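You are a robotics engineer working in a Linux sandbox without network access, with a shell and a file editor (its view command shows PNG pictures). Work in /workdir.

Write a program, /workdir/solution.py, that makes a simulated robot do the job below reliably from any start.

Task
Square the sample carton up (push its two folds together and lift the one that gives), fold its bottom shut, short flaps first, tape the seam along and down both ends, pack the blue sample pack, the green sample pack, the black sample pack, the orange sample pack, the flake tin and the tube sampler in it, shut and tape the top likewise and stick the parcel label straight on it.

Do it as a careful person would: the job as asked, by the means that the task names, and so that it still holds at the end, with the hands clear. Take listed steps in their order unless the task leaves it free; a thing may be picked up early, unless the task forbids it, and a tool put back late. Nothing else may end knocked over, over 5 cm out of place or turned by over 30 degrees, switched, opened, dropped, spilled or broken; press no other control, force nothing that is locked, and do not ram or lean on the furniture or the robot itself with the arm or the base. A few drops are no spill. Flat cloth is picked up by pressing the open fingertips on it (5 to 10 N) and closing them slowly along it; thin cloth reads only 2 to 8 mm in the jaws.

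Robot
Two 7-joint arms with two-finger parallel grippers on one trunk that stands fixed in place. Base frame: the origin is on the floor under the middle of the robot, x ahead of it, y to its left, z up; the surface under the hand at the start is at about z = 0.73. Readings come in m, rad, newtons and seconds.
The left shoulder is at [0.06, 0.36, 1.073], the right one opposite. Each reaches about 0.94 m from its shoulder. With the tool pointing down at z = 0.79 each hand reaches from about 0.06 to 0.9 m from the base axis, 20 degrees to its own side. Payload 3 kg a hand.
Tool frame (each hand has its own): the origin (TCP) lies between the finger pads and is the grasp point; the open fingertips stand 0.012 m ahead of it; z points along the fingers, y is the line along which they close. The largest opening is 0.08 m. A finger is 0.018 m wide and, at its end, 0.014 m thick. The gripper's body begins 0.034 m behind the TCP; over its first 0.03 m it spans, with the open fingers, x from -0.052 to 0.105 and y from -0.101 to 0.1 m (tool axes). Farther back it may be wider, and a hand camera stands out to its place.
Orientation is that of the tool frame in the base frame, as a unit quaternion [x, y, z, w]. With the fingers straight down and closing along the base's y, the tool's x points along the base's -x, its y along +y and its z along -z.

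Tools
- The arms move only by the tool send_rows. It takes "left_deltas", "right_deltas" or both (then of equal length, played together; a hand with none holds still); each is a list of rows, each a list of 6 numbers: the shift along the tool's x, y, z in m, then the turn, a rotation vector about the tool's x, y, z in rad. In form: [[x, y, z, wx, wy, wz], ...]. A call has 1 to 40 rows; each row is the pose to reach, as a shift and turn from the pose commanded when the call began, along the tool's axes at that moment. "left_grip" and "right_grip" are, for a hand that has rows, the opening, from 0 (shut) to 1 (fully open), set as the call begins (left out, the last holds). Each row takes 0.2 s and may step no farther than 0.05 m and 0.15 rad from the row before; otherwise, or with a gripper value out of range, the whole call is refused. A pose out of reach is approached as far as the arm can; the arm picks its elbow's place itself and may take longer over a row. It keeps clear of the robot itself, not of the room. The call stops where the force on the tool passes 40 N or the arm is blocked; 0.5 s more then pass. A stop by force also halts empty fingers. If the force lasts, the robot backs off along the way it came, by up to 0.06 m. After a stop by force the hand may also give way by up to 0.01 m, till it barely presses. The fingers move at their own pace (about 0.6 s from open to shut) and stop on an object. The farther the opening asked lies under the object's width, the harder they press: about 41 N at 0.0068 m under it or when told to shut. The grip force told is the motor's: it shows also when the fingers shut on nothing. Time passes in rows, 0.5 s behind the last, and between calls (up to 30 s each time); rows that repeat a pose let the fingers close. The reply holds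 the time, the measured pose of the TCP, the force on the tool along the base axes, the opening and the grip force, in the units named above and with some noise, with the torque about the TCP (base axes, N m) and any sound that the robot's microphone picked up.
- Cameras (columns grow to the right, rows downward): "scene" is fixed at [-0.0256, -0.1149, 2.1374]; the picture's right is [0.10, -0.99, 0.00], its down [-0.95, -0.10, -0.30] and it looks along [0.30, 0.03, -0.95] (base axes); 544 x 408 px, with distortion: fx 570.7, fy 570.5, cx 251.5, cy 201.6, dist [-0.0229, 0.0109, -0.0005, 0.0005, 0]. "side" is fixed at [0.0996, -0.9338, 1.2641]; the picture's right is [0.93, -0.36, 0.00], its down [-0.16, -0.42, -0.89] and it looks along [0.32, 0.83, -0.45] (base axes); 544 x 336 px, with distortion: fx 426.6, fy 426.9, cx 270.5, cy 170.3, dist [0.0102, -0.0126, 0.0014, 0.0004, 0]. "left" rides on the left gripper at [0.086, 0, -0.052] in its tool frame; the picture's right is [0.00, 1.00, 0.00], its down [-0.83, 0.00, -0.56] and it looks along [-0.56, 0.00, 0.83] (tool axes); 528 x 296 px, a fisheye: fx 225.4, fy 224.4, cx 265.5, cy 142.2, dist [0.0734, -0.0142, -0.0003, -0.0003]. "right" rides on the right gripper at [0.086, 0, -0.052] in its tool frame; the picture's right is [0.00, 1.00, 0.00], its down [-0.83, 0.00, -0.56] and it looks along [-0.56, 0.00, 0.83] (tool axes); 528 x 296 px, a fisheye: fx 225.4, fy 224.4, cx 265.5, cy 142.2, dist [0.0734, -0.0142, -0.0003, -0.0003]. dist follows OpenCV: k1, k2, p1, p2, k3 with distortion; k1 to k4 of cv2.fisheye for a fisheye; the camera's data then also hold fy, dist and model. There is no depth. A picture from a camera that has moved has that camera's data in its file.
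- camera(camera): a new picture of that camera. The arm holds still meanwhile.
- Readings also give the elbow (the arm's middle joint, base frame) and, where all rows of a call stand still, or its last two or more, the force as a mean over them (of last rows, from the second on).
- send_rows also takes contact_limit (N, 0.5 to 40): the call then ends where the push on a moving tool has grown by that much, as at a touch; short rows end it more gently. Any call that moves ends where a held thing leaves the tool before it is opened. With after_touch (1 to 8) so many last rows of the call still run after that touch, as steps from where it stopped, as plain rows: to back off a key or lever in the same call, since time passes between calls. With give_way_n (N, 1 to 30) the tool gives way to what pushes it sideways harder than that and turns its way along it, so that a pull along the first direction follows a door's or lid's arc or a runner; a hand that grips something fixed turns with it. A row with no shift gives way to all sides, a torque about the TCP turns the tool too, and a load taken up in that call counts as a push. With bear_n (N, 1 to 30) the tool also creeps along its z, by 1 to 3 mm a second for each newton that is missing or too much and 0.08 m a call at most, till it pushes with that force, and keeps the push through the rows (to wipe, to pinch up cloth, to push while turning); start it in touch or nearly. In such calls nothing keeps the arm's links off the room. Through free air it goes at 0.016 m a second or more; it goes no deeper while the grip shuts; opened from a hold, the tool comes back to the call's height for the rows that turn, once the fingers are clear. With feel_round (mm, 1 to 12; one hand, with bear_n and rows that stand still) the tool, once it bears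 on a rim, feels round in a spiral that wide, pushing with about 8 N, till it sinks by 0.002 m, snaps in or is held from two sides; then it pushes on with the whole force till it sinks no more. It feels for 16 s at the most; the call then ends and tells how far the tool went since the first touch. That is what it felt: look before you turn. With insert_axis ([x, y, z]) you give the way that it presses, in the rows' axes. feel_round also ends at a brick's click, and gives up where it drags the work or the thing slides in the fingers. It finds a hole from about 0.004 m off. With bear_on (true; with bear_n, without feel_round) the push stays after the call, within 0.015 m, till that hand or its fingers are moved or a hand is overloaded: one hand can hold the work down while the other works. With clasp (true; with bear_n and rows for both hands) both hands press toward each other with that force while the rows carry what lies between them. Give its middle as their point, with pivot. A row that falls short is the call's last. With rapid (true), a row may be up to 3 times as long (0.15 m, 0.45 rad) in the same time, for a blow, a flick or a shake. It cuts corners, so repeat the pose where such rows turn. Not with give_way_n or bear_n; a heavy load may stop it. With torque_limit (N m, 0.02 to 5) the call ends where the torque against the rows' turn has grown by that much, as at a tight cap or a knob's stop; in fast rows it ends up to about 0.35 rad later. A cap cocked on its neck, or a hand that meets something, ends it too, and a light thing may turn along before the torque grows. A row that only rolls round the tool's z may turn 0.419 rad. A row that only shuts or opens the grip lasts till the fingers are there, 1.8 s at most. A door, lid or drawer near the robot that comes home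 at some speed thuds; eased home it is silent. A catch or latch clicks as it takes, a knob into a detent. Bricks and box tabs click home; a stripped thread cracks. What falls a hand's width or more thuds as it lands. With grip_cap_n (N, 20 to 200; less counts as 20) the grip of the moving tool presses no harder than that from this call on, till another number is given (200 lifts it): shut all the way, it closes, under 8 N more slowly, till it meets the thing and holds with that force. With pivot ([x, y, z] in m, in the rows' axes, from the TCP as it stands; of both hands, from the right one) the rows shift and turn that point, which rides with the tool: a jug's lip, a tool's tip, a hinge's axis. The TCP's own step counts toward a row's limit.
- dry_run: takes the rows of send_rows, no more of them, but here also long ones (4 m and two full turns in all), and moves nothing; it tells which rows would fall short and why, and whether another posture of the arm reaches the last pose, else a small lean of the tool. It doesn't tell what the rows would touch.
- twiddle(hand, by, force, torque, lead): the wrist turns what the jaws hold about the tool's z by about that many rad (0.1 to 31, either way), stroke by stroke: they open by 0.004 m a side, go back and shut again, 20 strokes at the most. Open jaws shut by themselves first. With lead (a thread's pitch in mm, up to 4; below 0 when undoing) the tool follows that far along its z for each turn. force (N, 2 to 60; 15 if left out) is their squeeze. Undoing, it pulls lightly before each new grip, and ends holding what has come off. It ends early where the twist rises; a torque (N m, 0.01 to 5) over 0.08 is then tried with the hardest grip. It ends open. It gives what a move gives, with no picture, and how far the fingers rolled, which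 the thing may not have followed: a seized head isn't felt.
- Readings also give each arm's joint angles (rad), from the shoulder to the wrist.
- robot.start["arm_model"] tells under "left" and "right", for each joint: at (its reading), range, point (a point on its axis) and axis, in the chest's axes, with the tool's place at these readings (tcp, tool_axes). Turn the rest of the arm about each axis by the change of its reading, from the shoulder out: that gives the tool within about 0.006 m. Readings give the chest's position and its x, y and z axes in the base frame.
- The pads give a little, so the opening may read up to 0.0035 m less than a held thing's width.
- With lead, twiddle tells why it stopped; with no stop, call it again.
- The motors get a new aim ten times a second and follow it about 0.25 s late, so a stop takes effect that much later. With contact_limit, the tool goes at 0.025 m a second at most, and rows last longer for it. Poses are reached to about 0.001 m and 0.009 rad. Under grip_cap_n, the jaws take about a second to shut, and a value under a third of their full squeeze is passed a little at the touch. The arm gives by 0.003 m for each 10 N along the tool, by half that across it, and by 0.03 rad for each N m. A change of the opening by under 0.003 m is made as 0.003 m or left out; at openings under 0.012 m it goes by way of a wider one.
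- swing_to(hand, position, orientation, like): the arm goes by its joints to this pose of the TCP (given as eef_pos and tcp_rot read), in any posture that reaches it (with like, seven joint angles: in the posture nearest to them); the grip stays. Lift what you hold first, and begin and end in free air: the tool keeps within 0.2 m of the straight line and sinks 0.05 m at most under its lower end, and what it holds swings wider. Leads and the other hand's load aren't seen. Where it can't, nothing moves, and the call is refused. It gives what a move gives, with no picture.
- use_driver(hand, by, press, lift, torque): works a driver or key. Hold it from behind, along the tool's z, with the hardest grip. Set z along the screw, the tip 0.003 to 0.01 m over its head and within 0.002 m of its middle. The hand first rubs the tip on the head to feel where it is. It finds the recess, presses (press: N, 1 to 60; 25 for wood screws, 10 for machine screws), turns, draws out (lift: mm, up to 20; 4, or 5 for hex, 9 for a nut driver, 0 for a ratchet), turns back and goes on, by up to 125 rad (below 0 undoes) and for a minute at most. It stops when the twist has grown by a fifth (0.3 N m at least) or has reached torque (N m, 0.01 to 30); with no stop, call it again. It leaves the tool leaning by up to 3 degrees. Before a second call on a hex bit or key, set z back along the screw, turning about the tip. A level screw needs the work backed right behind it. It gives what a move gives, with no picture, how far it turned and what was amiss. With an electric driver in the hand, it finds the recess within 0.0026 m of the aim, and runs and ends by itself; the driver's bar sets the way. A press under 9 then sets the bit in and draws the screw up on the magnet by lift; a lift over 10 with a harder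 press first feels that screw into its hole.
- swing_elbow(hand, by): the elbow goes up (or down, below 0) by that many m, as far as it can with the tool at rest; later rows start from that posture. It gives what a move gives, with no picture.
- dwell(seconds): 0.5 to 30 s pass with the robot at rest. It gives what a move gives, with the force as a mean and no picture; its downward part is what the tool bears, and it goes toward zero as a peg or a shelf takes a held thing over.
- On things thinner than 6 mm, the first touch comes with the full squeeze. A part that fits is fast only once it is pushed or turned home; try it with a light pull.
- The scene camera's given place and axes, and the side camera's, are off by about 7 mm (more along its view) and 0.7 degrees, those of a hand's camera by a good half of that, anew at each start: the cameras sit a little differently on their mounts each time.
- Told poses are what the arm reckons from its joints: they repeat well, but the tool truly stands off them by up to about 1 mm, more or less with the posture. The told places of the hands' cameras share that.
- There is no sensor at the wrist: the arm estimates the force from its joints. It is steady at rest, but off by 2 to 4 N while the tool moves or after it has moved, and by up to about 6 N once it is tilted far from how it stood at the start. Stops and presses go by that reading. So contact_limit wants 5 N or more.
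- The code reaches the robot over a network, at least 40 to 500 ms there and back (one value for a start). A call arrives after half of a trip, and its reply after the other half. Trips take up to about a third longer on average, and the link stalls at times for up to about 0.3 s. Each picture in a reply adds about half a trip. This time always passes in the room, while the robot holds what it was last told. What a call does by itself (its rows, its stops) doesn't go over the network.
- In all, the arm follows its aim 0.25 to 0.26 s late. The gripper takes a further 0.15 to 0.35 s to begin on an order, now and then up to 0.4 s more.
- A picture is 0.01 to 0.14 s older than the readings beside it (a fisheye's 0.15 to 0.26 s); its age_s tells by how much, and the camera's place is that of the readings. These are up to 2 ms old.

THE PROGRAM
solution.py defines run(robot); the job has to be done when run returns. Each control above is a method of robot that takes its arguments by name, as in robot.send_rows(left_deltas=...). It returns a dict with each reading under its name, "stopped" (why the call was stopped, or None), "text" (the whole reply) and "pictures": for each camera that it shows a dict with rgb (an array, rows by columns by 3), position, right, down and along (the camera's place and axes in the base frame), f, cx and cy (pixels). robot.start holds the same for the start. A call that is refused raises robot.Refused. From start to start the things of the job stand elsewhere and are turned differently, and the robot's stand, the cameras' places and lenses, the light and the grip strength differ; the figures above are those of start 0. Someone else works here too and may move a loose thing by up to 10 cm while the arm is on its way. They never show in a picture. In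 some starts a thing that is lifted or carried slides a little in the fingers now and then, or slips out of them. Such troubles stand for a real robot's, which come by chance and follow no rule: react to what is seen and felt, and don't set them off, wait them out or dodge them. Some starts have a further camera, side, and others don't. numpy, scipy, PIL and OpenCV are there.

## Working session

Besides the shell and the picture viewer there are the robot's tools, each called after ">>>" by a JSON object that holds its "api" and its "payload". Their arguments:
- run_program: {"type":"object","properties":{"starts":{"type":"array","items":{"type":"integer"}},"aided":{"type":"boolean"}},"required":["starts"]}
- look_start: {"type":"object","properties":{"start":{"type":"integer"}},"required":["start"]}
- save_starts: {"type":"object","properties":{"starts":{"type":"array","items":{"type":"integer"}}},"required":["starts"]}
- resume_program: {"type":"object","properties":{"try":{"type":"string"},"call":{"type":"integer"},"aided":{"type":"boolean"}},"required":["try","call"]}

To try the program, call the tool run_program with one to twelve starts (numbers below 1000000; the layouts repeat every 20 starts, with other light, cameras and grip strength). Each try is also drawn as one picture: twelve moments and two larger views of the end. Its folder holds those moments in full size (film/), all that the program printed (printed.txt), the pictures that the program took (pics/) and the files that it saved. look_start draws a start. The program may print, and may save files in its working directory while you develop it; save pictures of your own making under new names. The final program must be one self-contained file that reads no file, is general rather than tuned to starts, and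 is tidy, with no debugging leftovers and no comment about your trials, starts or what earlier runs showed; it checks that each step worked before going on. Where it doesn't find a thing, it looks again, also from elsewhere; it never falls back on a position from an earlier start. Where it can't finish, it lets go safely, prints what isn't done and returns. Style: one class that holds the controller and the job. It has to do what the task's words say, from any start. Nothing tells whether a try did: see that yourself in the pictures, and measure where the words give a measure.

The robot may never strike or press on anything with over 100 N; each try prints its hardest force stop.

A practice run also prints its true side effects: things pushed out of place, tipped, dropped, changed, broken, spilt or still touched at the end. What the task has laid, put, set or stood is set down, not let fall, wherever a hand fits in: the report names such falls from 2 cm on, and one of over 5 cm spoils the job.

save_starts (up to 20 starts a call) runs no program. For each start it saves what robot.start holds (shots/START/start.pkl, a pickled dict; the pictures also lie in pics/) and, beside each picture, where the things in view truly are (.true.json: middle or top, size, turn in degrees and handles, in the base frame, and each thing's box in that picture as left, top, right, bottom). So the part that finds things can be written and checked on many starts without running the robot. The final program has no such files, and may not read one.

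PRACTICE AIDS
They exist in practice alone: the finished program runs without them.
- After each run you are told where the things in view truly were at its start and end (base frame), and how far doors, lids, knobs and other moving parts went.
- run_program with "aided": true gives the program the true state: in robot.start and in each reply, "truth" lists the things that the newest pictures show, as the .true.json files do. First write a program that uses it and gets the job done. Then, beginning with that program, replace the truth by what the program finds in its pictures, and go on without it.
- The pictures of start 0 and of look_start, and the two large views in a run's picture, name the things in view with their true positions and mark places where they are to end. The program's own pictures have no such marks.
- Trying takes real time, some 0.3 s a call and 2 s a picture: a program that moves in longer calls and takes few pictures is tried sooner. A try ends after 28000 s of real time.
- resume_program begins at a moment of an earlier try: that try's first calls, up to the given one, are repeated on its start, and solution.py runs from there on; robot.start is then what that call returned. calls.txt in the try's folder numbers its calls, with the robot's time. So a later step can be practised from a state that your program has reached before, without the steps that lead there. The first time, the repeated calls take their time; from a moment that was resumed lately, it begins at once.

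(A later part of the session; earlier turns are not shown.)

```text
truly, at the start (base frame, m): sample carton middle [0.462, -0.043, 0.732], turned -86.0 degrees; sample pack middle [0.351, 0.16, 0.752], turned 0.0 degrees; sample carton inside top [0.417, -0.046, 0.813], turned -86.0 degrees; sample pack middle [0.439, 0.16, 0.752], turned 0.0 degrees; sample pack middle [0.527, 0.16, 0.752], turned 0.0 degrees; sample pack middle [0.615, 0.16, 0.752], turned 0.0 degrees; flake tin middle [0.402, 0.282, 0.753], turned -90.0 degrees; tube sampler middle [0.552, 0.282, 0.757], turned -90.0 degrees; parcel label middle [0.527, -0.57, 0.805], turned -89.0 degrees; sample carton back top flap middle [0.564, -0.196, 0.741], turned to 0.1 degrees (shut 90.0, open 0.0); sample carton back wall middle [0.473, -0.202, 0.741], turned to 178.0 degrees (shut 90.0, open 0.0); sample carton front top flap middle [0.553, -0.036, 0.732], turned to 0.1 degrees (shut 90.0, open 0.0); muslin middle [0.663, 0.44, 0.752], its own corners [[0.67, 0.476, 0.731], [0.763, 0.472, 0.75], [0.599, 0.44, 0.772], [0.529, 0.456, 0.735]], 20% lying open; sample carton left top flap middle [0.547, -0.002, 0.738], turned to 0.1 degrees (shut 90.0, open 0.0); sample board middle [0.482, 0.212, 0.735], turned -90.0 degrees; sample carton back bottom flap middle [0.382, -0.209, 0.741], turned to 0.1 degrees (shut 90.0, open 0.0)
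truly, at the end (base frame, m): sample carton middle [0.458, -0.072, 0.782], turned 20.0 degrees; sample pack middle [0.535, -0.128, 0.749], turned 21.0 degrees; sample carton inside top [0.485, -0.149, 0.738], turned 20.0 degrees; sample pack middle [0.454, -0.159, 0.748], turned 20.0 degrees; sample pack middle [0.535, -0.131, 0.772], turned 18.0 degrees; sample pack middle [0.458, -0.158, 0.771], turned 20.0 degrees; flake tin middle [0.526, -0.136, 0.795], turned -160.0 degrees; tube sampler middle [0.464, -0.159, 0.798], turned -161.0 degrees; parcel label middle [0.466, -0.107, 0.835], turned 109.0 degrees; label feeder middle [0.552, -0.569, 0.767], turned -89.0 degrees; red tape gun middle [0.512, -0.383, 0.759], turned -7.0 degrees; sample carton back top flap middle [0.5, -0.187, 0.833], turned to 90.0 degrees (shut 90.0, open 0.0); sample carton left top flap middle [0.414, -0.175, 0.829], turned to 89.9 degrees (shut 90.0, open 0.0); muslin middle [0.663, 0.44, 0.752], its own corners [[0.67, 0.476, 0.731], [0.763, 0.472, 0.75], [0.599, 0.44, 0.772], [0.529, 0.456, 0.735]], 20% lying open; sample carton back wall middle [0.513, -0.226, 0.782], turned to 90.1 degrees (shut 90.0, open 0.0); sample carton left wall middle [0.376, -0.189, 0.782], turned to 89.9 degrees (shut 90.0, open 0.0)
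truly, parts that move: sample carton back top flap turns from 90 (shut) to 0 (open) degrees: 0.1 at the start, -102.7 to 90.8 on the way, 90 at the end; sample carton back wall turns from 90 (shut) to 0 (open) degrees: 178 at the start, 46.8 to 178 on the way, 90.1 at the end; sample carton front top flap turns from 90 (shut) to 0 (open) degrees: 0.1 at the start, -101.9 to 90.3 on the way, 90.2 at the end; sample carton left top flap turns from 90 (shut) to 0 (open) degrees: 0.1 at the start, -98.7 to 97.9 on the way, 89.9 at the end; sample carton back bottom flap turns from 90 (shut) to 0 (open) degrees: 0.1 at the start, -103.3 to 90.3 on the way, 90 at the end; sample carton left wall turns from 90 (shut) to 0 (open) degrees: 2 at the start, 2 to 133.2 on the way, 89.9 at the end; sample carton left bottom flap turns from 90 (shut) to 0 (open) degrees: 0.1 at the start, 0.1 to 132.6 on the way, 89.7 at the end; sample carton right bottom flap turns from 90 (shut) to 0 (open) degrees: -0.1 at the start, -0.1 to 135.3 on the way, 89.7 at the end
Trouble in packing the tube sampler: stopped in row 7 (left hand): the held thing left the tool; the commanded pose is now the measured one
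The parcel is packed, taped and labelled.

start 207: the program ran to its end; ended at 1443 s after 669 calls; force stops 0; side effects: none; picture: runs/091_start207/film.png
truly, at the start (base frame, m): sample carton middle [0.489, 0.108, 0.732], turned -92.0 degrees; sample pack middle [0.313, 0.303, 0.752], turned 0.0 degrees; sample carton inside top [0.445, 0.109, 0.813], turned -92.0 degrees; sample pack middle [0.401, 0.303, 0.752], turned 0.0 degrees; sample pack middle [0.489, 0.303, 0.752], turned 0.0 degrees; sample pack middle [0.577, 0.303, 0.752], turned 0.0 degrees; flake tin middle [0.365, 0.425, 0.753], turned -90.0 degrees; tube sampler middle [0.515, 0.425, 0.757], turned -90.0 degrees; parcel label middle [0.508, -0.407, 0.805], turned -93.0 degrees; sample carton back wall middle [0.484, -0.052, 0.741], turned to 178.0 degrees (shut 90.0, open 0.0); sample carton back bottom flap middle [0.392, -0.049, 0.741], turned to 0.0 degrees (shut 90.0, open 0.0); sample carton back top flap middle [0.575, -0.055, 0.741], turned to 0.0 degrees (shut 90.0, open 0.0); sample carton left wall middle [0.491, 0.143, 0.738], turned to 2.0 degrees (shut 90.0, open 0.0); sample carton front bottom flap middle [0.398, 0.111, 0.732], turned to 0.0 degrees (shut 90.0, open 0.0); sample carton front top flap middle [0.581, 0.105, 0.732], turned to 0.0 degrees (shut 90.0, open 0.0); sample carton left bottom flap middle [0.403, 0.146, 0.738], turned to 0.0 degrees (shut 90.0, open 0.0)
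truly, at the end (base frame, m): sample carton middle [0.384, 0.134, 0.782], turned 26.0 degrees; sample pack middle [0.469, 0.087, 0.749], turned 27.0 degrees; sample carton inside top [0.42, 0.061, 0.738], turned 26.0 degrees; sample pack middle [0.385, 0.044, 0.749], turned 26.0 degrees; sample pack middle [0.469, 0.088, 0.772], turned 26.0 degrees; sample pack middle [0.382, 0.046, 0.772], turned 28.0 degrees; flake tin middle [0.459, 0.083, 0.795], turned -154.0 degrees; tube sampler middle [0.384, 0.044, 0.799], turned -153.0 degrees; parcel label middle [0.508, -0.407, 0.805], turned -93.0 degrees; red tape gun middle [0.426, -0.342, 0.776], turned 21.0 degrees; label feeder middle [0.534, -0.409, 0.767], turned -93.0 degrees; sample board middle [0.445, 0.355, 0.735], turned -90.0 degrees; muslin middle [0.613, 0.59, 0.752], its own corners [[0.62, 0.626, 0.731], [0.713, 0.622, 0.75], [0.549, 0.59, 0.772], [0.479, 0.606, 0.735]], 20% lying open
truly, parts that move: sample carton back wall turns from 90 (shut) to 0 (open) degrees: 178 at the start, 45 to 178 on the way, 90.7 at the end; sample carton back bottom flap turns from 90 (shut) to 0 (open) degrees: 0 at the start, -103.4 to 90.3 on the way, 90 at the end; sample carton back top flap turns from 90 (shut) to 0 (open) degrees: 0 at the start, -102.3 to 90.3 on the way, 47.5 at the end; sample carton left wall turns from 90 (shut) to 0 (open) degrees: 2 at the start, 2 to 135.1 on the way, 89.3 at the end; sample carton front bottom flap turns from 90 (shut) to 0 (open) degrees: 0 at the start, -104.2 to 90.3 on the way, 90 at the end; sample carton front top flap turns from 90 (shut) to 0 (open) degrees: 0 at the start, -102.5 to 90.8 on the way, 47.5 at the end; sample carton left bottom flap turns from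 90 (shut) to 0 (open) degrees: 0 at the start, 0 to 133.9 on the way, 89.7 at the end; sample carton left top flap turns from 90 (shut) to 0 (open) degrees: 0 at the start, -99.7 to 99.4 on the way, 87.5 at the end
Trouble in taping the top: stopped in row 7 (right hand): the held thing left the tool; the commanded pose is now the measured one
Trouble in taping the top: it is out of reach
Trouble in taping the top: it is out of reach
Trouble in taping the top: it is out of reach
Trouble in taping the top: it is out of reach
Trouble in taping the top: it is out of reach
Trouble in taping the top: it is out of reach
Trouble in taping the top: it is out of reach
Not done: taping the top, laying the label on, pressing the label down straight, putting the tape gun back

start 210: the program ran to its end; ended at 1062 s after 504 calls; force stops 0; side effects: none; picture: runs/091_start210/film.png
truly, at the start (base frame, m): sample carton middle [0.502, 0.091, 0.732], turned -89.0 degrees; sample pack middle [0.361, 0.289, 0.752], turned 3.0 degrees; sample carton inside top [0.457, 0.091, 0.813], turned -89.0 degrees; sample pack middle [0.449, 0.294, 0.752], turned 3.0 degrees; sample pack middle [0.537, 0.299, 0.752], turned 3.0 degrees; sample pack middle [0.625, 0.303, 0.752], turned 3.0 degrees; flake tin middle [0.407, 0.413, 0.753], turned -87.0 degrees; tube sampler middle [0.556, 0.422, 0.757], turned -87.0 degrees; parcel label middle [0.545, -0.42, 0.805], turned -91.0 degrees; sample carton back top flap middle [0.595, -0.068, 0.741], turned to 0.0 degrees (shut 90.0, open 0.0); sample carton back wall middle [0.503, -0.068, 0.741], turned to 178.0 degrees (shut 90.0, open 0.0); sample carton front top flap middle [0.593, 0.092, 0.732], turned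 to 0.0 degrees (shut 90.0, open 0.0); sample carton left top flap middle [0.589, 0.127, 0.738], turned to 0.0 degrees (shut 90.0, open 0.0); sample carton left wall middle [0.502, 0.127, 0.738], turned to 2.0 degrees (shut 90.0, open 0.0); carton leaflet middle [0.821, 0.144, 0.863], turned -83.0 degrees; sample board middle [0.49, 0.348, 0.735], turned -87.0 degrees
truly, at the end (base frame, m): sample carton middle [0.485, 0.091, 0.782], turned 10.0 degrees; sample pack middle [0.551, 0.026, 0.749], turned 11.0 degrees; sample carton inside top [0.5, 0.01, 0.738], turned 10.0 degrees; sample pack middle [0.459, 0.005, 0.749], turned 10.0 degrees; sample pack middle [0.546, 0.021, 0.772], turned 10.0 degrees; sample pack middle [0.455, 0.005, 0.772], turned 10.0 degrees; flake tin middle [0.548, 0.026, 0.795], turned -169.0 degrees; tube sampler middle [0.467, 0.006, 0.799], turned -169.0 degrees; parcel label middle [0.507, -0.026, 0.835], turned 101.0 degrees; label feeder middle [0.571, -0.42, 0.767], turned -91.0 degrees; sample board middle [0.49, 0.348, 0.735], turned -87.0 degrees; red tape gun middle [0.466, -0.257, 0.759], turned -3.0 degrees; muslin middle [0.663, 0.59, 0.752], its own corners [[0.67, 0.626, 0.731], [0.763, 0.622, 0.75], [0.599, 0.59, 0.772], [0.529, 0.606, 0.735]], 20% lying open
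truly, parts that move: sample carton back top flap turns from 90 (shut) to 0 (open) degrees: 0 at the start, -102.1 to 90.3 on the way, 90.1 at the end; sample carton back wall turns from 90 (shut) to 0 (open) degrees: 178 at the start, 45 to 178 on the way, 90.5 at the end; sample carton front top flap turns from 90 (shut) to 0 (open) degrees: 0 at the start, -103 to 90.7 on the way, 90.2 at the end; sample carton left top flap turns from 90 (shut) to 0 (open) degrees: 0 at the start, -100.2 to 98.3 on the way, 89.9 at the end; sample carton left wall turns from 90 (shut) to 0 (open) degrees: 2 at the start, 2 to 135.1 on the way, 89.5 at the end; sample carton left bottom flap turns from 90 (shut) to 0 (open) degrees: 0 at the start, 0 to 133.2 on the way, 89.7 at the end; sample carton front bottom flap turns from 90 (shut) to 0 (open) degrees: 0 at the start, -104.2 to 90.3 on the way, 90 at the end; sample carton back bottom flap turns from 90 (shut) to 0 (open) degrees: 0 at the start, -102.7 to 90.3 on the way, 90 at the end
Trouble in packing the flake tin: the carton has been moved
The parcel is packed, taped and labelled.

start 211: the program ran to its end; ended at 1147 s after 549 calls; force stops 1, the hardest at 40 N; side effects: none; picture: runs/091_start211/film.png
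truly, at the start (base frame, m): sample carton middle [0.441, 0.098, 0.732], turned -83.0 degrees; sample pack middle [0.303, 0.298, 0.752], turned 4.0 degrees; sample carton inside top [0.397, 0.092, 0.813], turned -83.0 degrees; sample pack middle [0.39, 0.304, 0.752], turned 4.0 degrees; sample pack middle [0.478, 0.311, 0.752], turned 4.0 degrees; sample pack middle [0.566, 0.317, 0.752], turned 4.0 degrees; flake tin middle [0.346, 0.424, 0.753], turned -86.0 degrees; tube sampler middle [0.495, 0.434, 0.757], turned -86.0 degrees; parcel label middle [0.446, -0.411, 0.805], turned -96.0 degrees; sample board middle [0.431, 0.359, 0.735], turned -86.0 degrees; carton leaflet middle [0.765, 0.165, 0.863], turned -89.0 degrees; sample carton back top flap middle [0.552, -0.05, 0.741], turned to 0.0 degrees (shut 90.0, open 0.0); sample carton front top flap middle [0.532, 0.109, 0.732], turned to 0.0 degrees (shut 90.0, open 0.0); sample carton left top flap middle [0.524, 0.143, 0.738], turned to 0.0 degrees (shut 90.0, open 0.0); sample carton back wall middle [0.461, -0.061, 0.741], turned to 178.0 degrees (shut 90.0, open 0.0); sample carton left wall middle [0.437, 0.133, 0.738], turned to 2.0 degrees (shut 90.0, open 0.0)
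truly, at the end (base frame, m): sample carton middle [0.428, 0.149, 0.782], turned 20.0 degrees; sample pack middle [0.503, 0.093, 0.749], turned 20.0 degrees; sample carton inside top [0.455, 0.072, 0.738], turned 20.0 degrees; sample pack middle [0.414, 0.062, 0.749], turned 19.0 degrees; sample pack middle [0.506, 0.092, 0.772], turned 20.0 degrees; sample pack middle [0.417, 0.062, 0.771], turned 20.0 degrees; flake tin middle [0.495, 0.093, 0.795], turned -160.0 degrees; tube sampler middle [0.418, 0.061, 0.799], turned -160.0 degrees; parcel label middle [0.464, 0.039, 0.835], turned -71.0 degrees; label feeder middle [0.472, -0.414, 0.767], turned -96.0 degrees; sample board middle [0.431, 0.359, 0.735], turned -86.0 degrees; muslin middle [0.613, 0.59, 0.752], its own corners [[0.62, 0.626, 0.731], [0.714, 0.622, 0.75], [0.549, 0.59, 0.772], [0.479, 0.606, 0.735]], 20% lying open
truly, parts that move: sample carton back top flap turns from 90 (shut) to 0 (open) degrees: 0 at the start, -104.3 to 90.9 on the way, 90.1 at the end; sample carton front top flap turns from 90 (shut) to 0 (open) degrees: 0 at the start, -104.1 to 90.3 on the way, 90.1 at the end; sample carton left top flap turns from 90 (shut) to 0 (open) degrees: 0 at the start, -99 to 99.3 on the way, 89.9 at the end; sample carton back wall turns from 90 (shut) to 0 (open) degrees: 178 at the start, 45 to 178 on the way, 90.2 at the end; sample carton left wall turns from 90 (shut) to 0 (open) degrees: 2 at the start, 2 to 135 on the way, 89.8 at the end; sample carton right bottom flap turns from 90 (shut) to 0 (open) degrees: -0 at the start, -0 to 132.4 on the way, 89.7 at the end; sample carton right wall turns from 90 (shut) to 0 (open) degrees: 2 at the start, 2 to 135 on the way, 89.8 at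 the end; sample carton left bottom flap turns from 90 (shut) to 0 (open) degrees: 0 at the start, 0 to 133.8 on the way, 89.7 at the end
Trouble in packing the flake tin: stopped in row 6 (left hand): the held thing left the tool; the commanded pose is now the measured one
Trouble in packing the flake tin: stopped in row 5 (left hand): the held thing left the tool; the commanded pose is now the measured one
The parcel is packed, taped and labelled.

start 213: the program ran to its end; ended at 845 s after 545 calls; force stops 0; side effects: none; picture: runs/091_start213/film.png
truly, at the start (base frame, m): sample carton middle [0.479, 0.118, 0.732], turned -85.0 degrees; sample pack middle [0.366, 0.325, 0.752], turned -2.0 degrees; sample carton inside top [0.435, 0.114, 0.813], turned -85.0 degrees; sample pack middle [0.454, 0.322, 0.752], turned -2.0 degrees; sample pack middle [0.542, 0.318, 0.752], turned -2.0 degrees; sample pack middle [0.63, 0.315, 0.752], turned -2.0 degrees; flake tin middle [0.423, 0.445, 0.753], turned -92.0 degrees; tube sampler middle [0.573, 0.439, 0.757], turned -92.0 degrees; parcel label middle [0.5, -0.42, 0.805], turned -90.0 degrees; sample carton back top flap middle [0.585, -0.033, 0.741], turned to 0.0 degrees (shut 90.0, open 0.0); sample carton back wall middle [0.494, -0.041, 0.741], turned to 178.0 degrees (shut 90.0, open 0.0); sample carton front top flap middle [0.57, 0.126, 0.732], turned to 0.0 degrees (shut 90.0, open 0.0); sample board middle [0.5, 0.372, 0.735], turned -92.0 degrees; sample carton left top flap middle [0.563, 0.161, 0.738], turned to 0.0 degrees (shut 90.0, open 0.0); carton leaflet middle [0.803, 0.048, 0.863], turned -92.0 degrees; sample carton left wall middle [0.476, 0.153, 0.738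], turned to 2.0 degrees (shut 90.0, open 0.0)
truly, at the end (base frame, m): sample carton middle [0.477, 0.134, 0.861], turned -160.0 degrees; sample pack middle [0.366, 0.325, 0.752], turned -2.0 degrees; sample carton inside top [0.506, 0.057, 0.906], turned -160.0 degrees; sample pack middle [0.454, 0.322, 0.752], turned -2.0 degrees; sample pack middle [0.528, 0.345, 0.752], turned -3.0 degrees; sample pack middle [0.63, 0.315, 0.752], turned -2.0 degrees; flake tin middle [0.423, 0.445, 0.753], turned -92.0 degrees; tube sampler middle [0.573, 0.439, 0.757], turned -92.0 degrees; parcel label middle [0.5, -0.42, 0.805], turned -90.0 degrees; label feeder middle [0.526, -0.42, 0.767], turned -90.0 degrees; sample board middle [0.5, 0.372, 0.735], turned -92.0 degrees; sample carton front bottom flap middle [0.487, 0.107, 0.941], turned to 45.4 degrees (shut 90.0, open 0.0); muslin middle [0.663, 0.59, 0.752], its own corners [[0.67, 0.626, 0.731], [0.763, 0.622, 0.75], [0.599, 0.59, 0.772], [0.529, 0.606, 0.735]], 20% lying open
truly, parts that move: sample carton back top flap turns from 90 (shut) to 0 (open) degrees: 0 at the start, 0 to 1.2 on the way, 1.1 at the end; sample carton back wall turns from 90 (shut) to 0 (open) degrees: 178 at the start, 46.7 to 178 on the way, 90.3 at the end; sample carton front top flap turns from 90 (shut) to 0 (open) degrees: 0 at the start, 0 to 0.6 on the way, 0.6 at the end; sample carton left top flap turns from 90 (shut) to 0 (open) degrees: 0 at the start, 0 to 0 on the way, 0 at the end; sample carton left wall turns from 90 (shut) to 0 (open) degrees: 2 at the start, 2 to 133.3 on the way, 89.7 at the end; sample carton left bottom flap turns from 90 (shut) to 0 (open) degrees: 0 at the start, 0 to 134.3 on the way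, 87 at the end; sample carton right bottom flap turns from 90 (shut) to 0 (open) degrees: -0 at the start, -0 to 134.3 on the way, 86.8 at the end; sample carton right wall turns from 90 (shut) to 0 (open) degrees: 2 at the start, 2 to 133.3 on the way, 89.7 at the end
Trouble in taping the bottom: stopped in row 5 (right hand): the held thing left the tool; the commanded pose is now the measured one
Trouble in taping the bottom: it is out of reach
Trouble in taping the bottom: it is out of reach
Trouble in taping the bottom: the tape gun was not found
Trouble in taping the bottom: it is out of reach
Trouble in taping the bottom: it is out of reach
Trouble in taping the bottom: the tape gun was not found
Trouble in taping the bottom: it is out of reach
Not done: taping the bottom, turning the carton over, spreading the long top flaps, spreading the short top flaps, packing the blue sample pack, packing the green sample pack, packing the black sample pack, packing the orange sample pack, packing the flake tin, packing the tube sampler, shutting the top, taping the top, laying the label on, pressing the label down straight, putting the tape gun back

start 214: the program ran to its end; ended at 1170 s after 558 calls; force stops 1, the hardest at 41 N; side effects: none; picture: runs/091_start214/film.png
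truly, at the start (base frame, m): sample carton middle [0.43, 0.05, 0.732], turned -90.0 degrees; sample pack middle [0.299, 0.242, 0.752], turned 2.0 degrees; sample carton inside top [0.385, 0.05, 0.813], turned -90.0 degrees; sample pack middle [0.386, 0.244, 0.752], turned 2.0 degrees; sample pack middle [0.474, 0.247, 0.752], turned 2.0 degrees; sample pack middle [0.562, 0.25, 0.752], turned 2.0 degrees; flake tin middle [0.346, 0.365, 0.753], turned -88.0 degrees; tube sampler middle [0.496, 0.37, 0.757], turned -88.0 degrees; parcel label middle [0.454, -0.453, 0.805], turned -89.0 degrees; sample carton back top flap middle [0.521, -0.11, 0.741], turned to 0.0 degrees (shut 90.0, open 0.0); sample carton back wall middle [0.43, -0.11, 0.741], turned to 178.0 degrees (shut 90.0, open 0.0); sample carton back bottom flap middle [0.339, -0.11, 0.741], turned to 0.0 degrees (shut 90.0, open 0.0); sample carton front top flap middle [0.521, 0.05, 0.732], turned to 0.0 degrees (shut 90.0, open 0.0); sample board middle [0.429, 0.298, 0.735], turned -88.0 degrees; sample carton left top flap middle [0.517, 0.085, 0.738], turned to 0.0 degrees (shut 90.0, open 0.0); sample carton left wall middle [0.43, 0.085, 0.738], turned to 2.0 degrees (shut 90.0, open 0.0)
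truly, at the end (base frame, m): sample carton middle [0.45, 0.146, 0.782], turned 0.0 degrees; sample pack middle [0.505, 0.064, 0.749], turned 1.0 degrees; sample carton inside top [0.45, 0.064, 0.738], turned 0.0 degrees; sample pack middle [0.413, 0.065, 0.748], turned 1.0 degrees; sample pack middle [0.503, 0.064, 0.772], turned 0.0 degrees; sample pack middle [0.411, 0.068, 0.771], turned 1.0 degrees; flake tin middle [0.495, 0.073, 0.795], turned -178.0 degrees; tube sampler middle [0.413, 0.067, 0.799], turned -179.0 degrees; parcel label middle [0.447, 0.026, 0.835], turned 90.0 degrees; label feeder middle [0.48, -0.453, 0.767], turned -89.0 degrees; muslin middle [0.613, 0.54, 0.752], its own corners [[0.62, 0.576, 0.731], [0.713, 0.572, 0.75], [0.549, 0.54, 0.772], [0.479, 0.556, 0.735]], 20% lying open; red tape gun middle [0.488, -0.287, 0.759], turned 5.0 degrees; sample board middle [0.429, 0.298, 0.735], turned -88.0 degrees
truly, parts that move: sample carton back top flap turns from 90 (shut) to 0 (open) degrees: 0 at the start, -102.5 to 91 on the way, 90.2 at the end; sample carton back wall turns from 90 (shut) to 0 (open) degrees: 178 at the start, 47.5 to 178 on the way, 90.6 at the end; sample carton back bottom flap turns from 90 (shut) to 0 (open) degrees: 0 at the start, -102.6 to 90.3 on the way, 90 at the end; sample carton front top flap turns from 90 (shut) to 0 (open) degrees: 0 at the start, -102.2 to 90.3 on the way, 90.2 at the end; sample carton left top flap turns from 90 (shut) to 0 (open) degrees: 0 at the start, -99.2 to 99.2 on the way, 89.9 at the end; sample carton left wall turns from 90 (shut) to 0 (open) degrees: 2 at the start, 2 to 132.5 on the way, 89.4 at the end; sample carton left bottom flap turns from 90 (shut) to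 0 (open) degrees: 0 at the start, 0 to 133 on the way, 89.7 at the end; sample carton right wall turns from 90 (shut) to 0 (open) degrees: 2 at the start, 2 to 132.5 on the way, 89.4 at the end
The parcel is packed, taped and labelled.

start 215: the program ran to its end; ended at 1606 s after 659 calls; force stops 0; side effects: none; picture: runs/091_start215/film.png
truly, at the start (base frame, m): sample carton middle [0.494, 0.11, 0.732], turned -89.0 degrees; sample pack middle [0.361, 0.308, 0.752], turned -2.0 degrees; sample carton inside top [0.449, 0.109, 0.813], turned -89.0 degrees; sample pack middle [0.449, 0.305, 0.752], turned -2.0 degrees; sample pack middle [0.537, 0.302, 0.752], turned -2.0 degrees; sample pack middle [0.625, 0.3, 0.752], turned -2.0 degrees; flake tin middle [0.417, 0.428, 0.753], turned -92.0 degrees; tube sampler middle [0.567, 0.424, 0.757], turned -92.0 degrees; parcel label middle [0.498, -0.411, 0.805], turned -91.0 degrees; sample board middle [0.495, 0.356, 0.735], turned -92.0 degrees; sample carton back top flap middle [0.587, -0.049, 0.741], turned to 0.0 degrees (shut 90.0, open 0.0); sample carton back wall middle [0.495, -0.05, 0.741], turned to 178.0 degrees (shut 90.0, open 0.0); sample carton left bottom flap middle [0.406, 0.144, 0.738], turned to 0.0 degrees (shut 90.0, open 0.0); sample carton left wall middle [0.493, 0.145, 0.738], turned to 2.0 degrees (shut 90.0, open 0.0); sample carton right wall middle [0.496, -0.085, 0.735], turned to 2.0 degrees (shut 90.0, open 0.0); carton leaflet middle [0.797, 0.073, 0.863], turned -86.0 degrees
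truly, at the end (base frame, m): sample carton middle [0.431, 0.119, 0.782], turned 30.0 degrees; sample pack middle [0.523, 0.08, 0.749], turned 32.0 degrees; sample carton inside top [0.472, 0.048, 0.738], turned 30.0 degrees; sample pack middle [0.434, 0.03, 0.748], turned 30.0 degrees; sample pack middle [0.511, 0.077, 0.772], turned 30.0 degrees; sample pack middle [0.433, 0.029, 0.771], turned 30.0 degrees; flake tin middle [0.509, 0.071, 0.795], turned -150.0 degrees; tube sampler middle [0.435, 0.03, 0.799], turned -150.0 degrees; parcel label middle [0.487, 0.016, 0.835], turned 120.0 degrees; label feeder middle [0.524, -0.412, 0.767], turned -91.0 degrees; sample board middle [0.495, 0.356, 0.735], turned -92.0 degrees; muslin middle [0.663, 0.59, 0.752], its own corners [[0.67, 0.626, 0.731], [0.764, 0.622, 0.75], [0.599, 0.59, 0.772], [0.529, 0.606, 0.735]], 20% lying open
truly, parts that move: sample carton back top flap turns from 90 (shut) to 0 (open) degrees: 0 at the start, -103.7 to 90.3 on the way, 90.1 at the end; sample carton back wall turns from 90 (shut) to 0 (open) degrees: 178 at the start, 45 to 178 on the way, 88.3 at the end; sample carton left bottom flap turns from 90 (shut) to 0 (open) degrees: 0 at the start, 0 to 134.3 on the way, 89.7 at the end; sample carton left wall turns from 90 (shut) to 0 (open) degrees: 2 at the start, 2 to 135 on the way, 91.7 at the end; sample carton right wall turns from 90 (shut) to 0 (open) degrees: 2 at the start, 2 to 135 on the way, 91.7 at the end; sample carton right bottom flap turns from 90 (shut) to 0 (open) degrees: -0 at the start, -0 to 133.8 on the way, 89.7 at the end; sample carton left top flap turns from 90 (shut) to 0 (open) degrees: 0 at the start, -99.3 to 97.7 on the way, 89.8 at the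 end; sample carton back bottom flap turns from 90 (shut) to 0 (open) degrees: 0 at the start, -103.7 to 90.4 on the way, 90 at the end
The parcel is packed, taped and labelled.

start 217: the program ran to its end; ended at 1164 s after 510 calls; force stops 0; side effects: none; picture: runs/091_start217/film.png
truly, at the start (base frame, m): sample carton middle [0.611, 0.047, 0.732], turned -71.0 degrees; sample pack middle [0.509, 0.255, 0.752], turned 2.0 degrees; sample carton inside top [0.569, 0.032, 0.813], turned -71.0 degrees; sample pack middle [0.597, 0.258, 0.752], turned 2.0 degrees; sample pack middle [0.685, 0.262, 0.752], turned 2.0 degrees; sample pack middle [0.772, 0.265, 0.752], turned 2.0 degrees; flake tin middle [0.556, 0.379, 0.753], turned -88.0 degrees; tube sampler middle [0.705, 0.385, 0.757], turned -88.0 degrees; parcel label middle [0.68, -0.464, 0.805], turned -91.0 degrees; sample board middle [0.638, 0.312, 0.735], turned -88.0 degrees; sample carton back bottom flap middle [0.577, -0.134, 0.741], turned to 0.0 degrees (shut 90.0, open 0.0); sample carton front bottom flap middle [0.525, 0.017, 0.732], turned to 0.0 degrees (shut 90.0, open 0.0); sample carton left bottom flap middle [0.517, 0.051, 0.738], turned to 0.0 degrees (shut 90.0, open 0.0); sample carton right bottom flap middle [0.592, -0.166, 0.735], turned to -0.0 degrees (shut 90.0, open 0.0); sample carton back wall middle [0.663, -0.105, 0.741], turned to 178.0 degrees (shut 90.0, open 0.0); sample carton left wall middle [0.6, 0.08, 0.738], turned to 2.0 degrees (shut 90.0, open 0.0)
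truly, at the end (base frame, m): sample carton middle [0.585, -0.127, 0.782], turned 161.0 degrees; sample pack middle [0.662, -0.067, 0.749], turned -19.0 degrees; sample carton inside top [0.612, -0.049, 0.738], turned 161.0 degrees; sample pack middle [0.574, -0.034, 0.749], turned -20.0 degrees; sample pack middle [0.657, -0.067, 0.772], turned -20.0 degrees; sample pack middle [0.573, -0.038, 0.771], turned -20.0 degrees; flake tin middle [0.651, -0.063, 0.795], turned 161.0 degrees; tube sampler middle [0.575, -0.035, 0.799], turned 161.0 degrees; parcel label middle [0.595, -0.084, 0.835], turned 70.0 degrees; label feeder middle [0.706, -0.464, 0.767], turned -91.0 degrees
truly, parts that move: sample carton back bottom flap turns from 90 (shut) to 0 (open) degrees: 0 at the start, -104 to 90.3 on the way, 90.1 at the end; sample carton front bottom flap turns from 90 (shut) to 0 (open) degrees: 0 at the start, -102.7 to 90.3 on the way, 90 at the end; sample carton left bottom flap turns from 90 (shut) to 0 (open) degrees: 0 at the start, 0 to 133.3 on the way, 89.7 at the end; sample carton right bottom flap turns from 90 (shut) to 0 (open) degrees: -0 at the start, -0 to 133.2 on the way, 89.7 at the end; sample carton back wall turns from 90 (shut) to 0 (open) degrees: 178 at the start, 45 to 178 on the way, 90.4 at the end; sample carton left wall turns from 90 (shut) to 0 (open) degrees: 2 at the start, 2 to 135 on the way, 89.6 at the end; sample carton left top flap turns from 90 (shut) to 0 (open) degrees: 0 at the start, -98.6 to 105.7 on the way, 89.9 at the end; sample carton right wall turns from 90 (shut) to 0 (open) degrees: 2 at the start, 2 to 135 on the way, 89.6 at the end
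The parcel is packed, taped and labelled.

start 219: the program ran to its end; ended at 1164 s after 471 calls; force stops 0; side effects: none; picture: runs/091_start219/film.png
truly, at the start (base frame, m): sample carton middle [0.524, 0.113, 0.732], turned -86.0 degrees; sample pack middle [0.368, 0.318, 0.752], turned 1.0 degrees; sample carton inside top [0.479, 0.11, 0.813], turned -86.0 degrees; sample pack middle [0.456, 0.32, 0.752], turned 1.0 degrees; sample pack middle [0.544, 0.322, 0.752], turned 1.0 degrees; sample pack middle [0.632, 0.324, 0.752], turned 1.0 degrees; flake tin middle [0.417, 0.441, 0.753], turned -89.0 degrees; tube sampler middle [0.567, 0.445, 0.757], turned -89.0 degrees; parcel label middle [0.519, -0.408, 0.805], turned -89.0 degrees; sample board middle [0.499, 0.373, 0.735], turned -89.0 degrees; sample carton back top flap middle [0.625, -0.041, 0.741], turned to 0.0 degrees (shut 90.0, open 0.0); carton leaflet middle [0.815, 0.089, 0.863], turned -87.0 degrees; sample carton back wall middle [0.534, -0.047, 0.741], turned to 178.0 degrees (shut 90.0, open 0.0); sample carton front top flap middle [0.615, 0.119, 0.732], turned to 0.0 degrees (shut 90.0, open 0.0); sample carton left top flap middle [0.609, 0.154, 0.738], turned to 0.0 degrees (shut 90.0, open 0.0); sample carton left wall middle [0.521, 0.148, 0.738], turned to 2.0 degrees (shut 90.0, open 0.0)
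truly, at the end (base frame, m): sample carton middle [0.469, 0.121, 0.782], turned 11.0 degrees; sample pack middle [0.536, 0.053, 0.749], turned 10.0 degrees; sample carton inside top [0.484, 0.041, 0.738], turned 11.0 degrees; sample pack middle [0.445, 0.035, 0.748], turned 11.0 degrees; sample pack middle [0.527, 0.051, 0.771], turned 10.0 degrees; sample pack middle [0.44, 0.035, 0.772], turned 10.0 degrees; flake tin middle [0.524, 0.051, 0.795], turned -170.0 degrees; tube sampler middle [0.443, 0.037, 0.799], turned -170.0 degrees; parcel label middle [0.491, 0.004, 0.835], turned 101.0 degrees; label feeder middle [0.545, -0.407, 0.767], turned -89.0 degrees; sample board middle [0.499, 0.373, 0.735], turned -89.0 degrees; red tape gun middle [0.465, -0.257, 0.759], turned 0.0 degrees; muslin middle [0.663, 0.59, 0.752], its own corners [[0.67, 0.626, 0.731], [0.763, 0.622, 0.75], [0.599, 0.59, 0.772], [0.529, 0.606, 0.735]], 20% lying open
truly, parts that move: sample carton back top flap turns from 90 (shut) to 0 (open) degrees: 0 at the start, -101 to 90.3 on the way, 90.1 at the end; sample carton back wall turns from 90 (shut) to 0 (open) degrees: 178 at the start, 45 to 178 on the way, 90.1 at the end; sample carton front top flap turns from 90 (shut) to 0 (open) degrees: 0 at the start, -102.5 to 90.8 on the way, 90.1 at the end; sample carton left top flap turns from 90 (shut) to 0 (open) degrees: 0 at the start, -99.9 to 97.9 on the way, 89.8 at the end; sample carton left wall turns from 90 (shut) to 0 (open) degrees: 2 at the start, 2 to 135 on the way, 89.9 at the end; sample carton left bottom flap turns from 90 (shut) to 0 (open) degrees: 0 at the start, 0 to 133.3 on the way, 89.7 at the end; sample carton back bottom flap turns from 90 (shut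) to 0 (open) degrees: 0 at the start, -103.1 to 90.3 on the way, 90 at the end; sample carton front bottom flap turns from 90 (shut) to 0 (open) degrees: 0 at the start, -103.9 to 90.3 on the way, 90 at the end
The parcel is packed, taped and labelled.
```

```bash
cd /workdir; ls runs/091_start207 runs/091_start207/film; ls runs/091_start207/pics | tail -30; cat src/p4b_tape.py
```

```text
runs/091_start207:
calls.txt
film
film.png
pics
printed.txt
solution.py

runs/091_start207/film:
00_0s.png
01_43s.png
02_95s.png
03_146s.png
04_235s.png
05_330s.png
06_520s.png
07_720s.png
08_898s.png
09_1050s.png
10_1296s.png
11_1443s.png
696_right.json
696_right.png
701_right.json
701_right.png
703_right.json
703_right.png
705_right.json
705_right.png
707_right.json
707_right.png
709_right.json
709_right.png
711_right.json
711_right.png
713_right.json
713_right.png
715_right.json
715_right.png
717_right.json
717_right.png
719_right.json
719_right.png
721_right.json
721_right.png
723_right.json
723_right.png
725_right.json
725_right.png
727_right.json
727_right.png
    # ------------------------------------------------------------------ taping

    def see_gun(self):
        """Look at the tape gun from over its handle, and from farther off if it is not there. Gives its place."""
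        for _ in range(4):
            known = self.places['gun']
            self.approach({'right': raised('right', gun_grip(known), 0.13, 0.05)}, 0.048)
            place = self.find_gun([self.picture('right')], known, 0.13)
            if place is None:
                views = self.look({'right': gun_grip(known)[0]}, (180, 150, 210), 0, 0.45)
                place = self.find_gun(views, known, 0.35)
                if place is None and self.gun_out and (handle := self.find_upturned_gun(views, known, 0.35)) is not None:
                    self.tumble_gun(handle)
            if place is not None:
                self.places['gun'] = place
                self.mark_gun()
                if np.linalg.norm(gun_grip(place)[0] - gun_grip(known)[0]) < 0.015:
                    return place
        raise RuntimeError('the tape gun was not found')

    def tumble_gun(self, handle):
        """Turn the upturned gun over. It is held loosely, so that it swivels between the fingers."""
        self.things.pop('gun', None)
        goals = self.places['gun stand'] + np.outer((0, 0.05, 0.1, 0.15), X)
        goal, *hold = self.rank(partial(tumbling_plan, handle), product(goals, HANDS[::-1], (-1, 1)), 0.3)[0]
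        (hand, way), = self.approach(tumbling_plan(handle, goal, *hold), 0.07).items()
        if self.move({hand: way[1:2]}, step=0.005, contact_limit=8) or self.squeeze(hand, 0.018) < 0.02:
            raise RuntimeError('the tape gun was not caught')
        self.move({hand: way[2:]}, step=0.012, turn=0.08, rest=1)
        self.places['gun'] = goal
        self.squeeze(hand, 0.048)
        self.shift(hand, Z * 0.08)

    def close_on_gun(self, way):
        self.move({'right': way[:1]}, step=0.015, rest=1)
        if self.move({'right': way[1:]}, step=0.005, contact_limit=8) or abs(self.squeeze('right', 0) - 0.022) > 0.004:
            raise RuntimeError('the tape gun was not caught')

    def best_for_gun(self, places, spare=0):
        """The first of the places where the hand fits over the gun's handle, clear of the feeder, or else the roomiest near one."""
        def clears_feeder(place):
            at, axes = gun_grip(place)
            gaps = distances(at + HAND_BALLS[:, :3] @ axes.T, self.things['feeder']) - HAND_BALLS[:, 3]
            return gaps[3:].min() > self.leeway + spare

        del self.things['gun']
        best, = self.rank(lambda place: {'right': gun_taking(place)}, zip([*filter(clears_feeder, places)][:25] or places), 0.4, -9)[0]
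        self.mark_gun()
        return best

    def draw_gun(self, place, goal):
        """Draw the tape gun over the table by the top of its handle."""
        stops = ((place, 0.035), (place, 0), (goal, 0), (goal, 0.05))
        way = self.begin(lambda pitch: {'right': [gun_nip(spot, pitch, height) for spot, height in stops]},
                         zip((0, 20)), enough=0.3)['right']
        self.close_on_gun(way[:2])
        self.move({'right': way[2:3]}, step=0.005, turn=0.04, rest=1)
        self.places['gun'] = goal
        self.squeeze('right', 0.048)
        self.move({'right': way[3:]})

    def take_gun(self):
        """Take the tape gun by its handle and lift it. Its home is where it lay, its stand as near to that as the hand fits in."""
        known, place = self.places['gun'], self.see_gun()
        if not self.gun_out:
            if 'gun home' not in self.places or np.linalg.norm(place[:2] - known[:2]) > 0.02:
                self.places['gun home'] = place
            self.places['gun stand'] = self.best_for_gun(self.places['gun home'] + GUN_SHIFTS, 0.006)
            if self.off_gun(self.carton) < -0.022:
                raise RuntimeError('the tape gun lies too near the carton')
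        if self.best_for_gun([place, self.places['gun stand']]) is not place:
            self.draw_gun(place, self.places['gun stand'])
            place = self.see_gun()
        try:
            self.close_on_gun(gun_taking(place))
        except RuntimeError:
            self.leeway += 0.005
            raise
        self.held['right'], self.gun_out = 'gun', True
        del self.things['gun']
        self.move({'right': raised('right', gun_grip(place), 0.05)}, step=0.01)
        self.move({'right': raised('right', gun_grip(place), 0.1, 0.2, 0.35)}, step=0.03)

    def see_droop(self):
        """In a weak grip the gun's nose sinks. Its handle then comes nearer to the camera and looks wider."""
        view, (place, axes) = self.picture('right'), self.pose('right')
        lines = place + np.array([[[back, aside, 0] for aside in np.arange(-0.05, 0.05, 0.0005)] for back in (0.045, 0.06)]) @ axes.T
        width = 0.0005 * self.sample(self.red(view), self.project(view, lines)).sum(1).min()
        if width < 0.015:
            del self.held['right']
            raise RuntimeError('the tape gun is not in the hand')
        self.note('droop', width, 31 * (1 - 0.027 / width))
        self.seat = carried(SEAT, GRIP, spin(Y, -31 * (1 - 0.027 / width)), 0) if width > 0.03 else SEAT

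    def put_gun_back(self):
        """Lay the tape gun on its stand, unless it is there. If it has slipped out of the hand, fetch it first."""
        if not self.gun_out:
            return
        if 'right' not in self.held:
            self.take_gun()
        way = raised('right', gun_grip(self.places['gun stand']), 0.35, 0.2, 0.1, 0.03, 0.005, -0.002)
        self.approach({'right': way[:3]})
        self.move({'right': way[1:4]}, step=0.02, rest=2)
        self.move({'right': way[4:]}, step=0.0016, contact_limit=7)
        self.release('right', 0.048)
        self.shift('right', heading(self.places['gun stand'][2]) * -0.005)
        self.shift('right', Z * 0.045)
        self.places['gun'], self.gun_out = self.places['gun stand'], False
        self.mark_gun()

    def is_gun_home(self):
        return not self.gun_out and np.linalg.norm((self.places['gun'] - self.places['gun home'])[:2]) < 0.035

    def draw_gun_home(self):
        """If the tape gun's stand is far from its home, draw it half the way back."""
        self.put_gun_back()
        if not self.is_gun_home():
            place = self.see_gun()
            self.draw_gun(place, place + (self.places['gun home'] - place) * (0.5, 0.5, 0))
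            self.see_gun()

    def lean_on(self, plan, holds):
        """The left hand goes over the carton, to come down in one of the ways that leave room for the gun. Gives the low pose."""
        return self.begin(lambda *hold: {'left': plan(*hold)['left'][:2]}, self.rank(plan, holds), 0.078)['left'][1]

    def hold_shut(self, low, angles):
        """The left fingers follow the long flaps down through these angles: fingers that slid on them would drag the carton."""
        for angle in np.radians(angles):
            width = WIDTH - 2 * (0.068 * np.sin(angle) - CARD * np.cos(angle))
            self.move({'left': [shifted(low, Z * (0.068 * np.cos(angle) - 0.002))]}, width, 0.015)
        self.bear('left', 22)

    def see_seam(self):
        """Tell from the left hand's picture, as it holds the flaps shut, just where the seam runs."""
        views = [self.picture('left')]
        self.expect(slice(4, 8), 90)
        rim, along, across = self.carton_axes()
        ends, part = np.array(list(product(np.arange(-0.015, 0.0151, 0.0005), repeat=2))), np.linspace(0, 1, 45)[:, None]
        lines = rim + Z * CARD + along * (part - 0.5) * 0.21 + across * (ends @ np.c_[1 - part, part].T)[..., None]
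        light = self.values_at(views, lambda view: view['light'] - cv2.blur(view['light'], (9, 9)), lines)[0].mean(1)
        near, far = ends[light.argmin()]
        self.note('seam', self.carton, near, far, light.min())
        if light.min() < -0.06:
            self.carton[:3] += (*across[:2] * (near + far) / 2, np.degrees((far - near) / 0.21))
        self.note('seam', self.carton)

    def stand_back(self, away):
        self.move({'left': leaving(self.aim['left'], away)})
        self.park('left')

    def roll(self, points, step=0.006, leg=None, sound='rip'):
        """Take the gun through points of its stroke. A leg of the taping counts as done once its sound is heard."""
        rim, along, _ = self.carton_axes()
        self.sounds = ''
        self.move({'right': stroke(rim, along, points, self.seat)}, step=step, turn=0.04)
        if sound in self.sounds:
            self.untaped.discard(leg)
        return sound in self.sounds

    def feel_roller(self):
        """Touch a flap beside the seam with the roller, to learn how far it stands out of the hand."""
        rim, along, across = self.carton_axes()
        high, low = stroke(rim - across * 0.045, along, [(0.095, 0.034, 80), (0.095, -0.006, 80)], self.seat)
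        self.move({'right': [shifted(high, Z * 0.03), high]}, step=0.02, rest=3)
        free = self.force('right')[2]
        if not self.move({'right': [low]}, step=0.002, contact_limit=6):
            raise RuntimeError('the roller did not meet the carton')
        height = self.pose('right')[0][2] - low[0][2] - 0.006 + (self.force('right')[2] - free) * 0.00005
        self.note('roller', height - CARD - 0.0125)
        self.seat = shifted(self.seat, X * (CARD + 0.0125 - height))
        self.roll([(0.12, 0.04, 85), (0.155, 0.03, 88)], 0.02)

    def roll_on_wall(self, points, leg):
        """Come up to an end wall, press on it and roll along it. Till the tape is heard to run, go again a little deeper."""
        for deeper in (0, 0.004, 0.004):
            if deeper:
                self.roll([(points[0][0], *points[-1][1:])])
                self.carton[:2] -= heading(self.carton[2])[:2] * np.sign(points[0][0]) * deeper
            self.roll(points[:1], 0.012)
            self.roll(points[1:2], 0.004)
            self.roll(points[2:], 0.006, leg)
            if leg not in self.untaped:
                return

    def turn_round(self):
        """Slide the carton round by half a turn, so that its near end becomes the far one."""
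        def has_room(goal):
            return min(self.clearance(placed(FOOTPRINT, place)).min() for place in slide_places(self.carton, goal)[1:]) > 0.012

        def build(goal, hold, flip):
            return work_plan(self.carton[RIM], slide_places(self.carton, goal), hold, flip)

        for _ in range(7):
            if self.face_carton():
                return
            goals = filter(has_room, self.carton[:3] + CARTON_SHIFTS + Z * 45)
            self.work(TOP_HOLDS, goal=self.rank(build, product(goals, TOP_HOLDS, (0, 180)), 0.4)[0][0])
        raise RuntimeError('the carton did not turn round')

    def slide_for_taping(self):
        """Slide the carton to where the gun's stroke is within reach. Gives the gun's pitch at the near end.

        There the wall pries the gun out of the jaws: the weaker they are, the flatter it is held, as far as there is room.
        """
        def margin(place):
            return min(self.off_gun(place), 0.001 * (56 - place[2]))

        flattest = np.interp(self.strength, (22, 25, 29), (17, 24, 38)) if 'near end' in self.untaped else 38
        for pitch in (*np.arange(flattest, 35, 7), 38):
            stages = partial(taping_stages, self.carton[RIM], pitch)
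            with suppress(OutOfReach):
                self.choose_place(partial(self.rate_places, stages, laden=True), self.carton[:3], margin, most=-0.1)
                break
        self.note('pitch', flattest, pitch)
        self.slide_for(stages, TOP_HOLDS, margin, True)
        return pitch

    def tape_seam(self):
        """Run the tape up the far end, along the seam and down the near end while the left hand steadies the carton."""
        if self.untaped - {'cut'} == {'near end'}:
            self.turn_round()
        pitch = self.slide_for_taping()
        self.take_gun()
        rim, along, across = self.carton_axes()
        self.approach(whole_stroke(rim, along, pitch))
        self.see_droop()
        low = self.lean_on(partial(far_end_plan, rim, along), FAR_END_HOLDS)
        self.confirm_carton(['left'])
        self.hold_shut(low, range(40, 90, 8))
        self.see_seam()
        self.feel_roller()
        self.roll_on_wall(FAR_END[1:4], 'far end')
        self.roll(FAR_END[4:7], 0.003)
        self.roll(FAR_END[7:])
        self.stand_back(across - along * 0.7)
        self.roll(SEAM, 0.006, 'seam')
        self.hold_shut(self.lean_on(partial(near_end_plan, *self.carton_axes()[:2], pitch), NEAR_END_HOLDS), (60, 88))
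        self.roll(NEAR_EDGE, 0.003)
        self.roll_on_wall(near_end(pitch), 'near end')
        for point in CUT:
            if self.roll([point], 0.006, 'cut', 'snap'):
                break
        for point, step in zip(GUN_AWAY, (0.01, 0.025)):
            self.roll([point], step, 'cut', 'snap')
        self.stand_back(across)
        self.put_gun_back()
        self.see_carton()

    def sees_tape(self):
        """Whether the last views show the tape along the seam: where it does not gleam, it is less blue than the card."""
        rim, along, across = self.carton_axes()
        grid = rim + Z * CARD + along * np.linspace(-0.1, 0.1, 21)[:, None, None] + across * vec(-0.05, -0.01, 0.01, 0.05)[:, None]
        tints = [self.sample(view['hue'][..., 1], self.project(view, grid)) @ (0.5, -0.5, -0.5, 0.5) for view in self.views]
        self.note('tape', np.max(tints, 0).round(2))
        return np.percentile(np.max(tints, 0), 70) > 0.15

    def is_taped(self):
        return not self.untaped and self.sees_tape()

    # ------------------------------------------------------------------ turning over

    def turn_over(self):
        """Slide the carton round till its long walls face the hands, clasp it between them and roll it over."""
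        self.slide_for(turning_stages, TOP_HOLDS, lambda place: 31 - abs(place[2]))
        foot, _, across = axes_at(self.carton, 0)
        plan, clasp = turn_over_plan(foot, across * np.sign(across[1])), dict(bear_n=10, clasp=True)
        self.approach(plan, 0.056)
        self.confirm_carton(HANDS)
        self.move(portion(plan, 1, 3), step=0.02)
        self.move(portion(plan, 3, 4), step=0.004, rest=10, **clasp)
        self.carry(portion(plan, 3, 5), step=0.006, **clasp)
        self.carry(portion(plan, 4, -3), step=0.015, turn=0.08, **clasp)
        self.move(portion(plan, -3, -2), step=0.005, rest=1, **clasp)
        self.move(portion(plan, -2, -1), step=0.01)
        self.move(portion(plan, -1))
        self.see_carton()
        if not self.sees_tape():
            self.carton[4:] = 0, 0, 0, 0, LOW_RIM
            self.untaped = set(LEGS)
```

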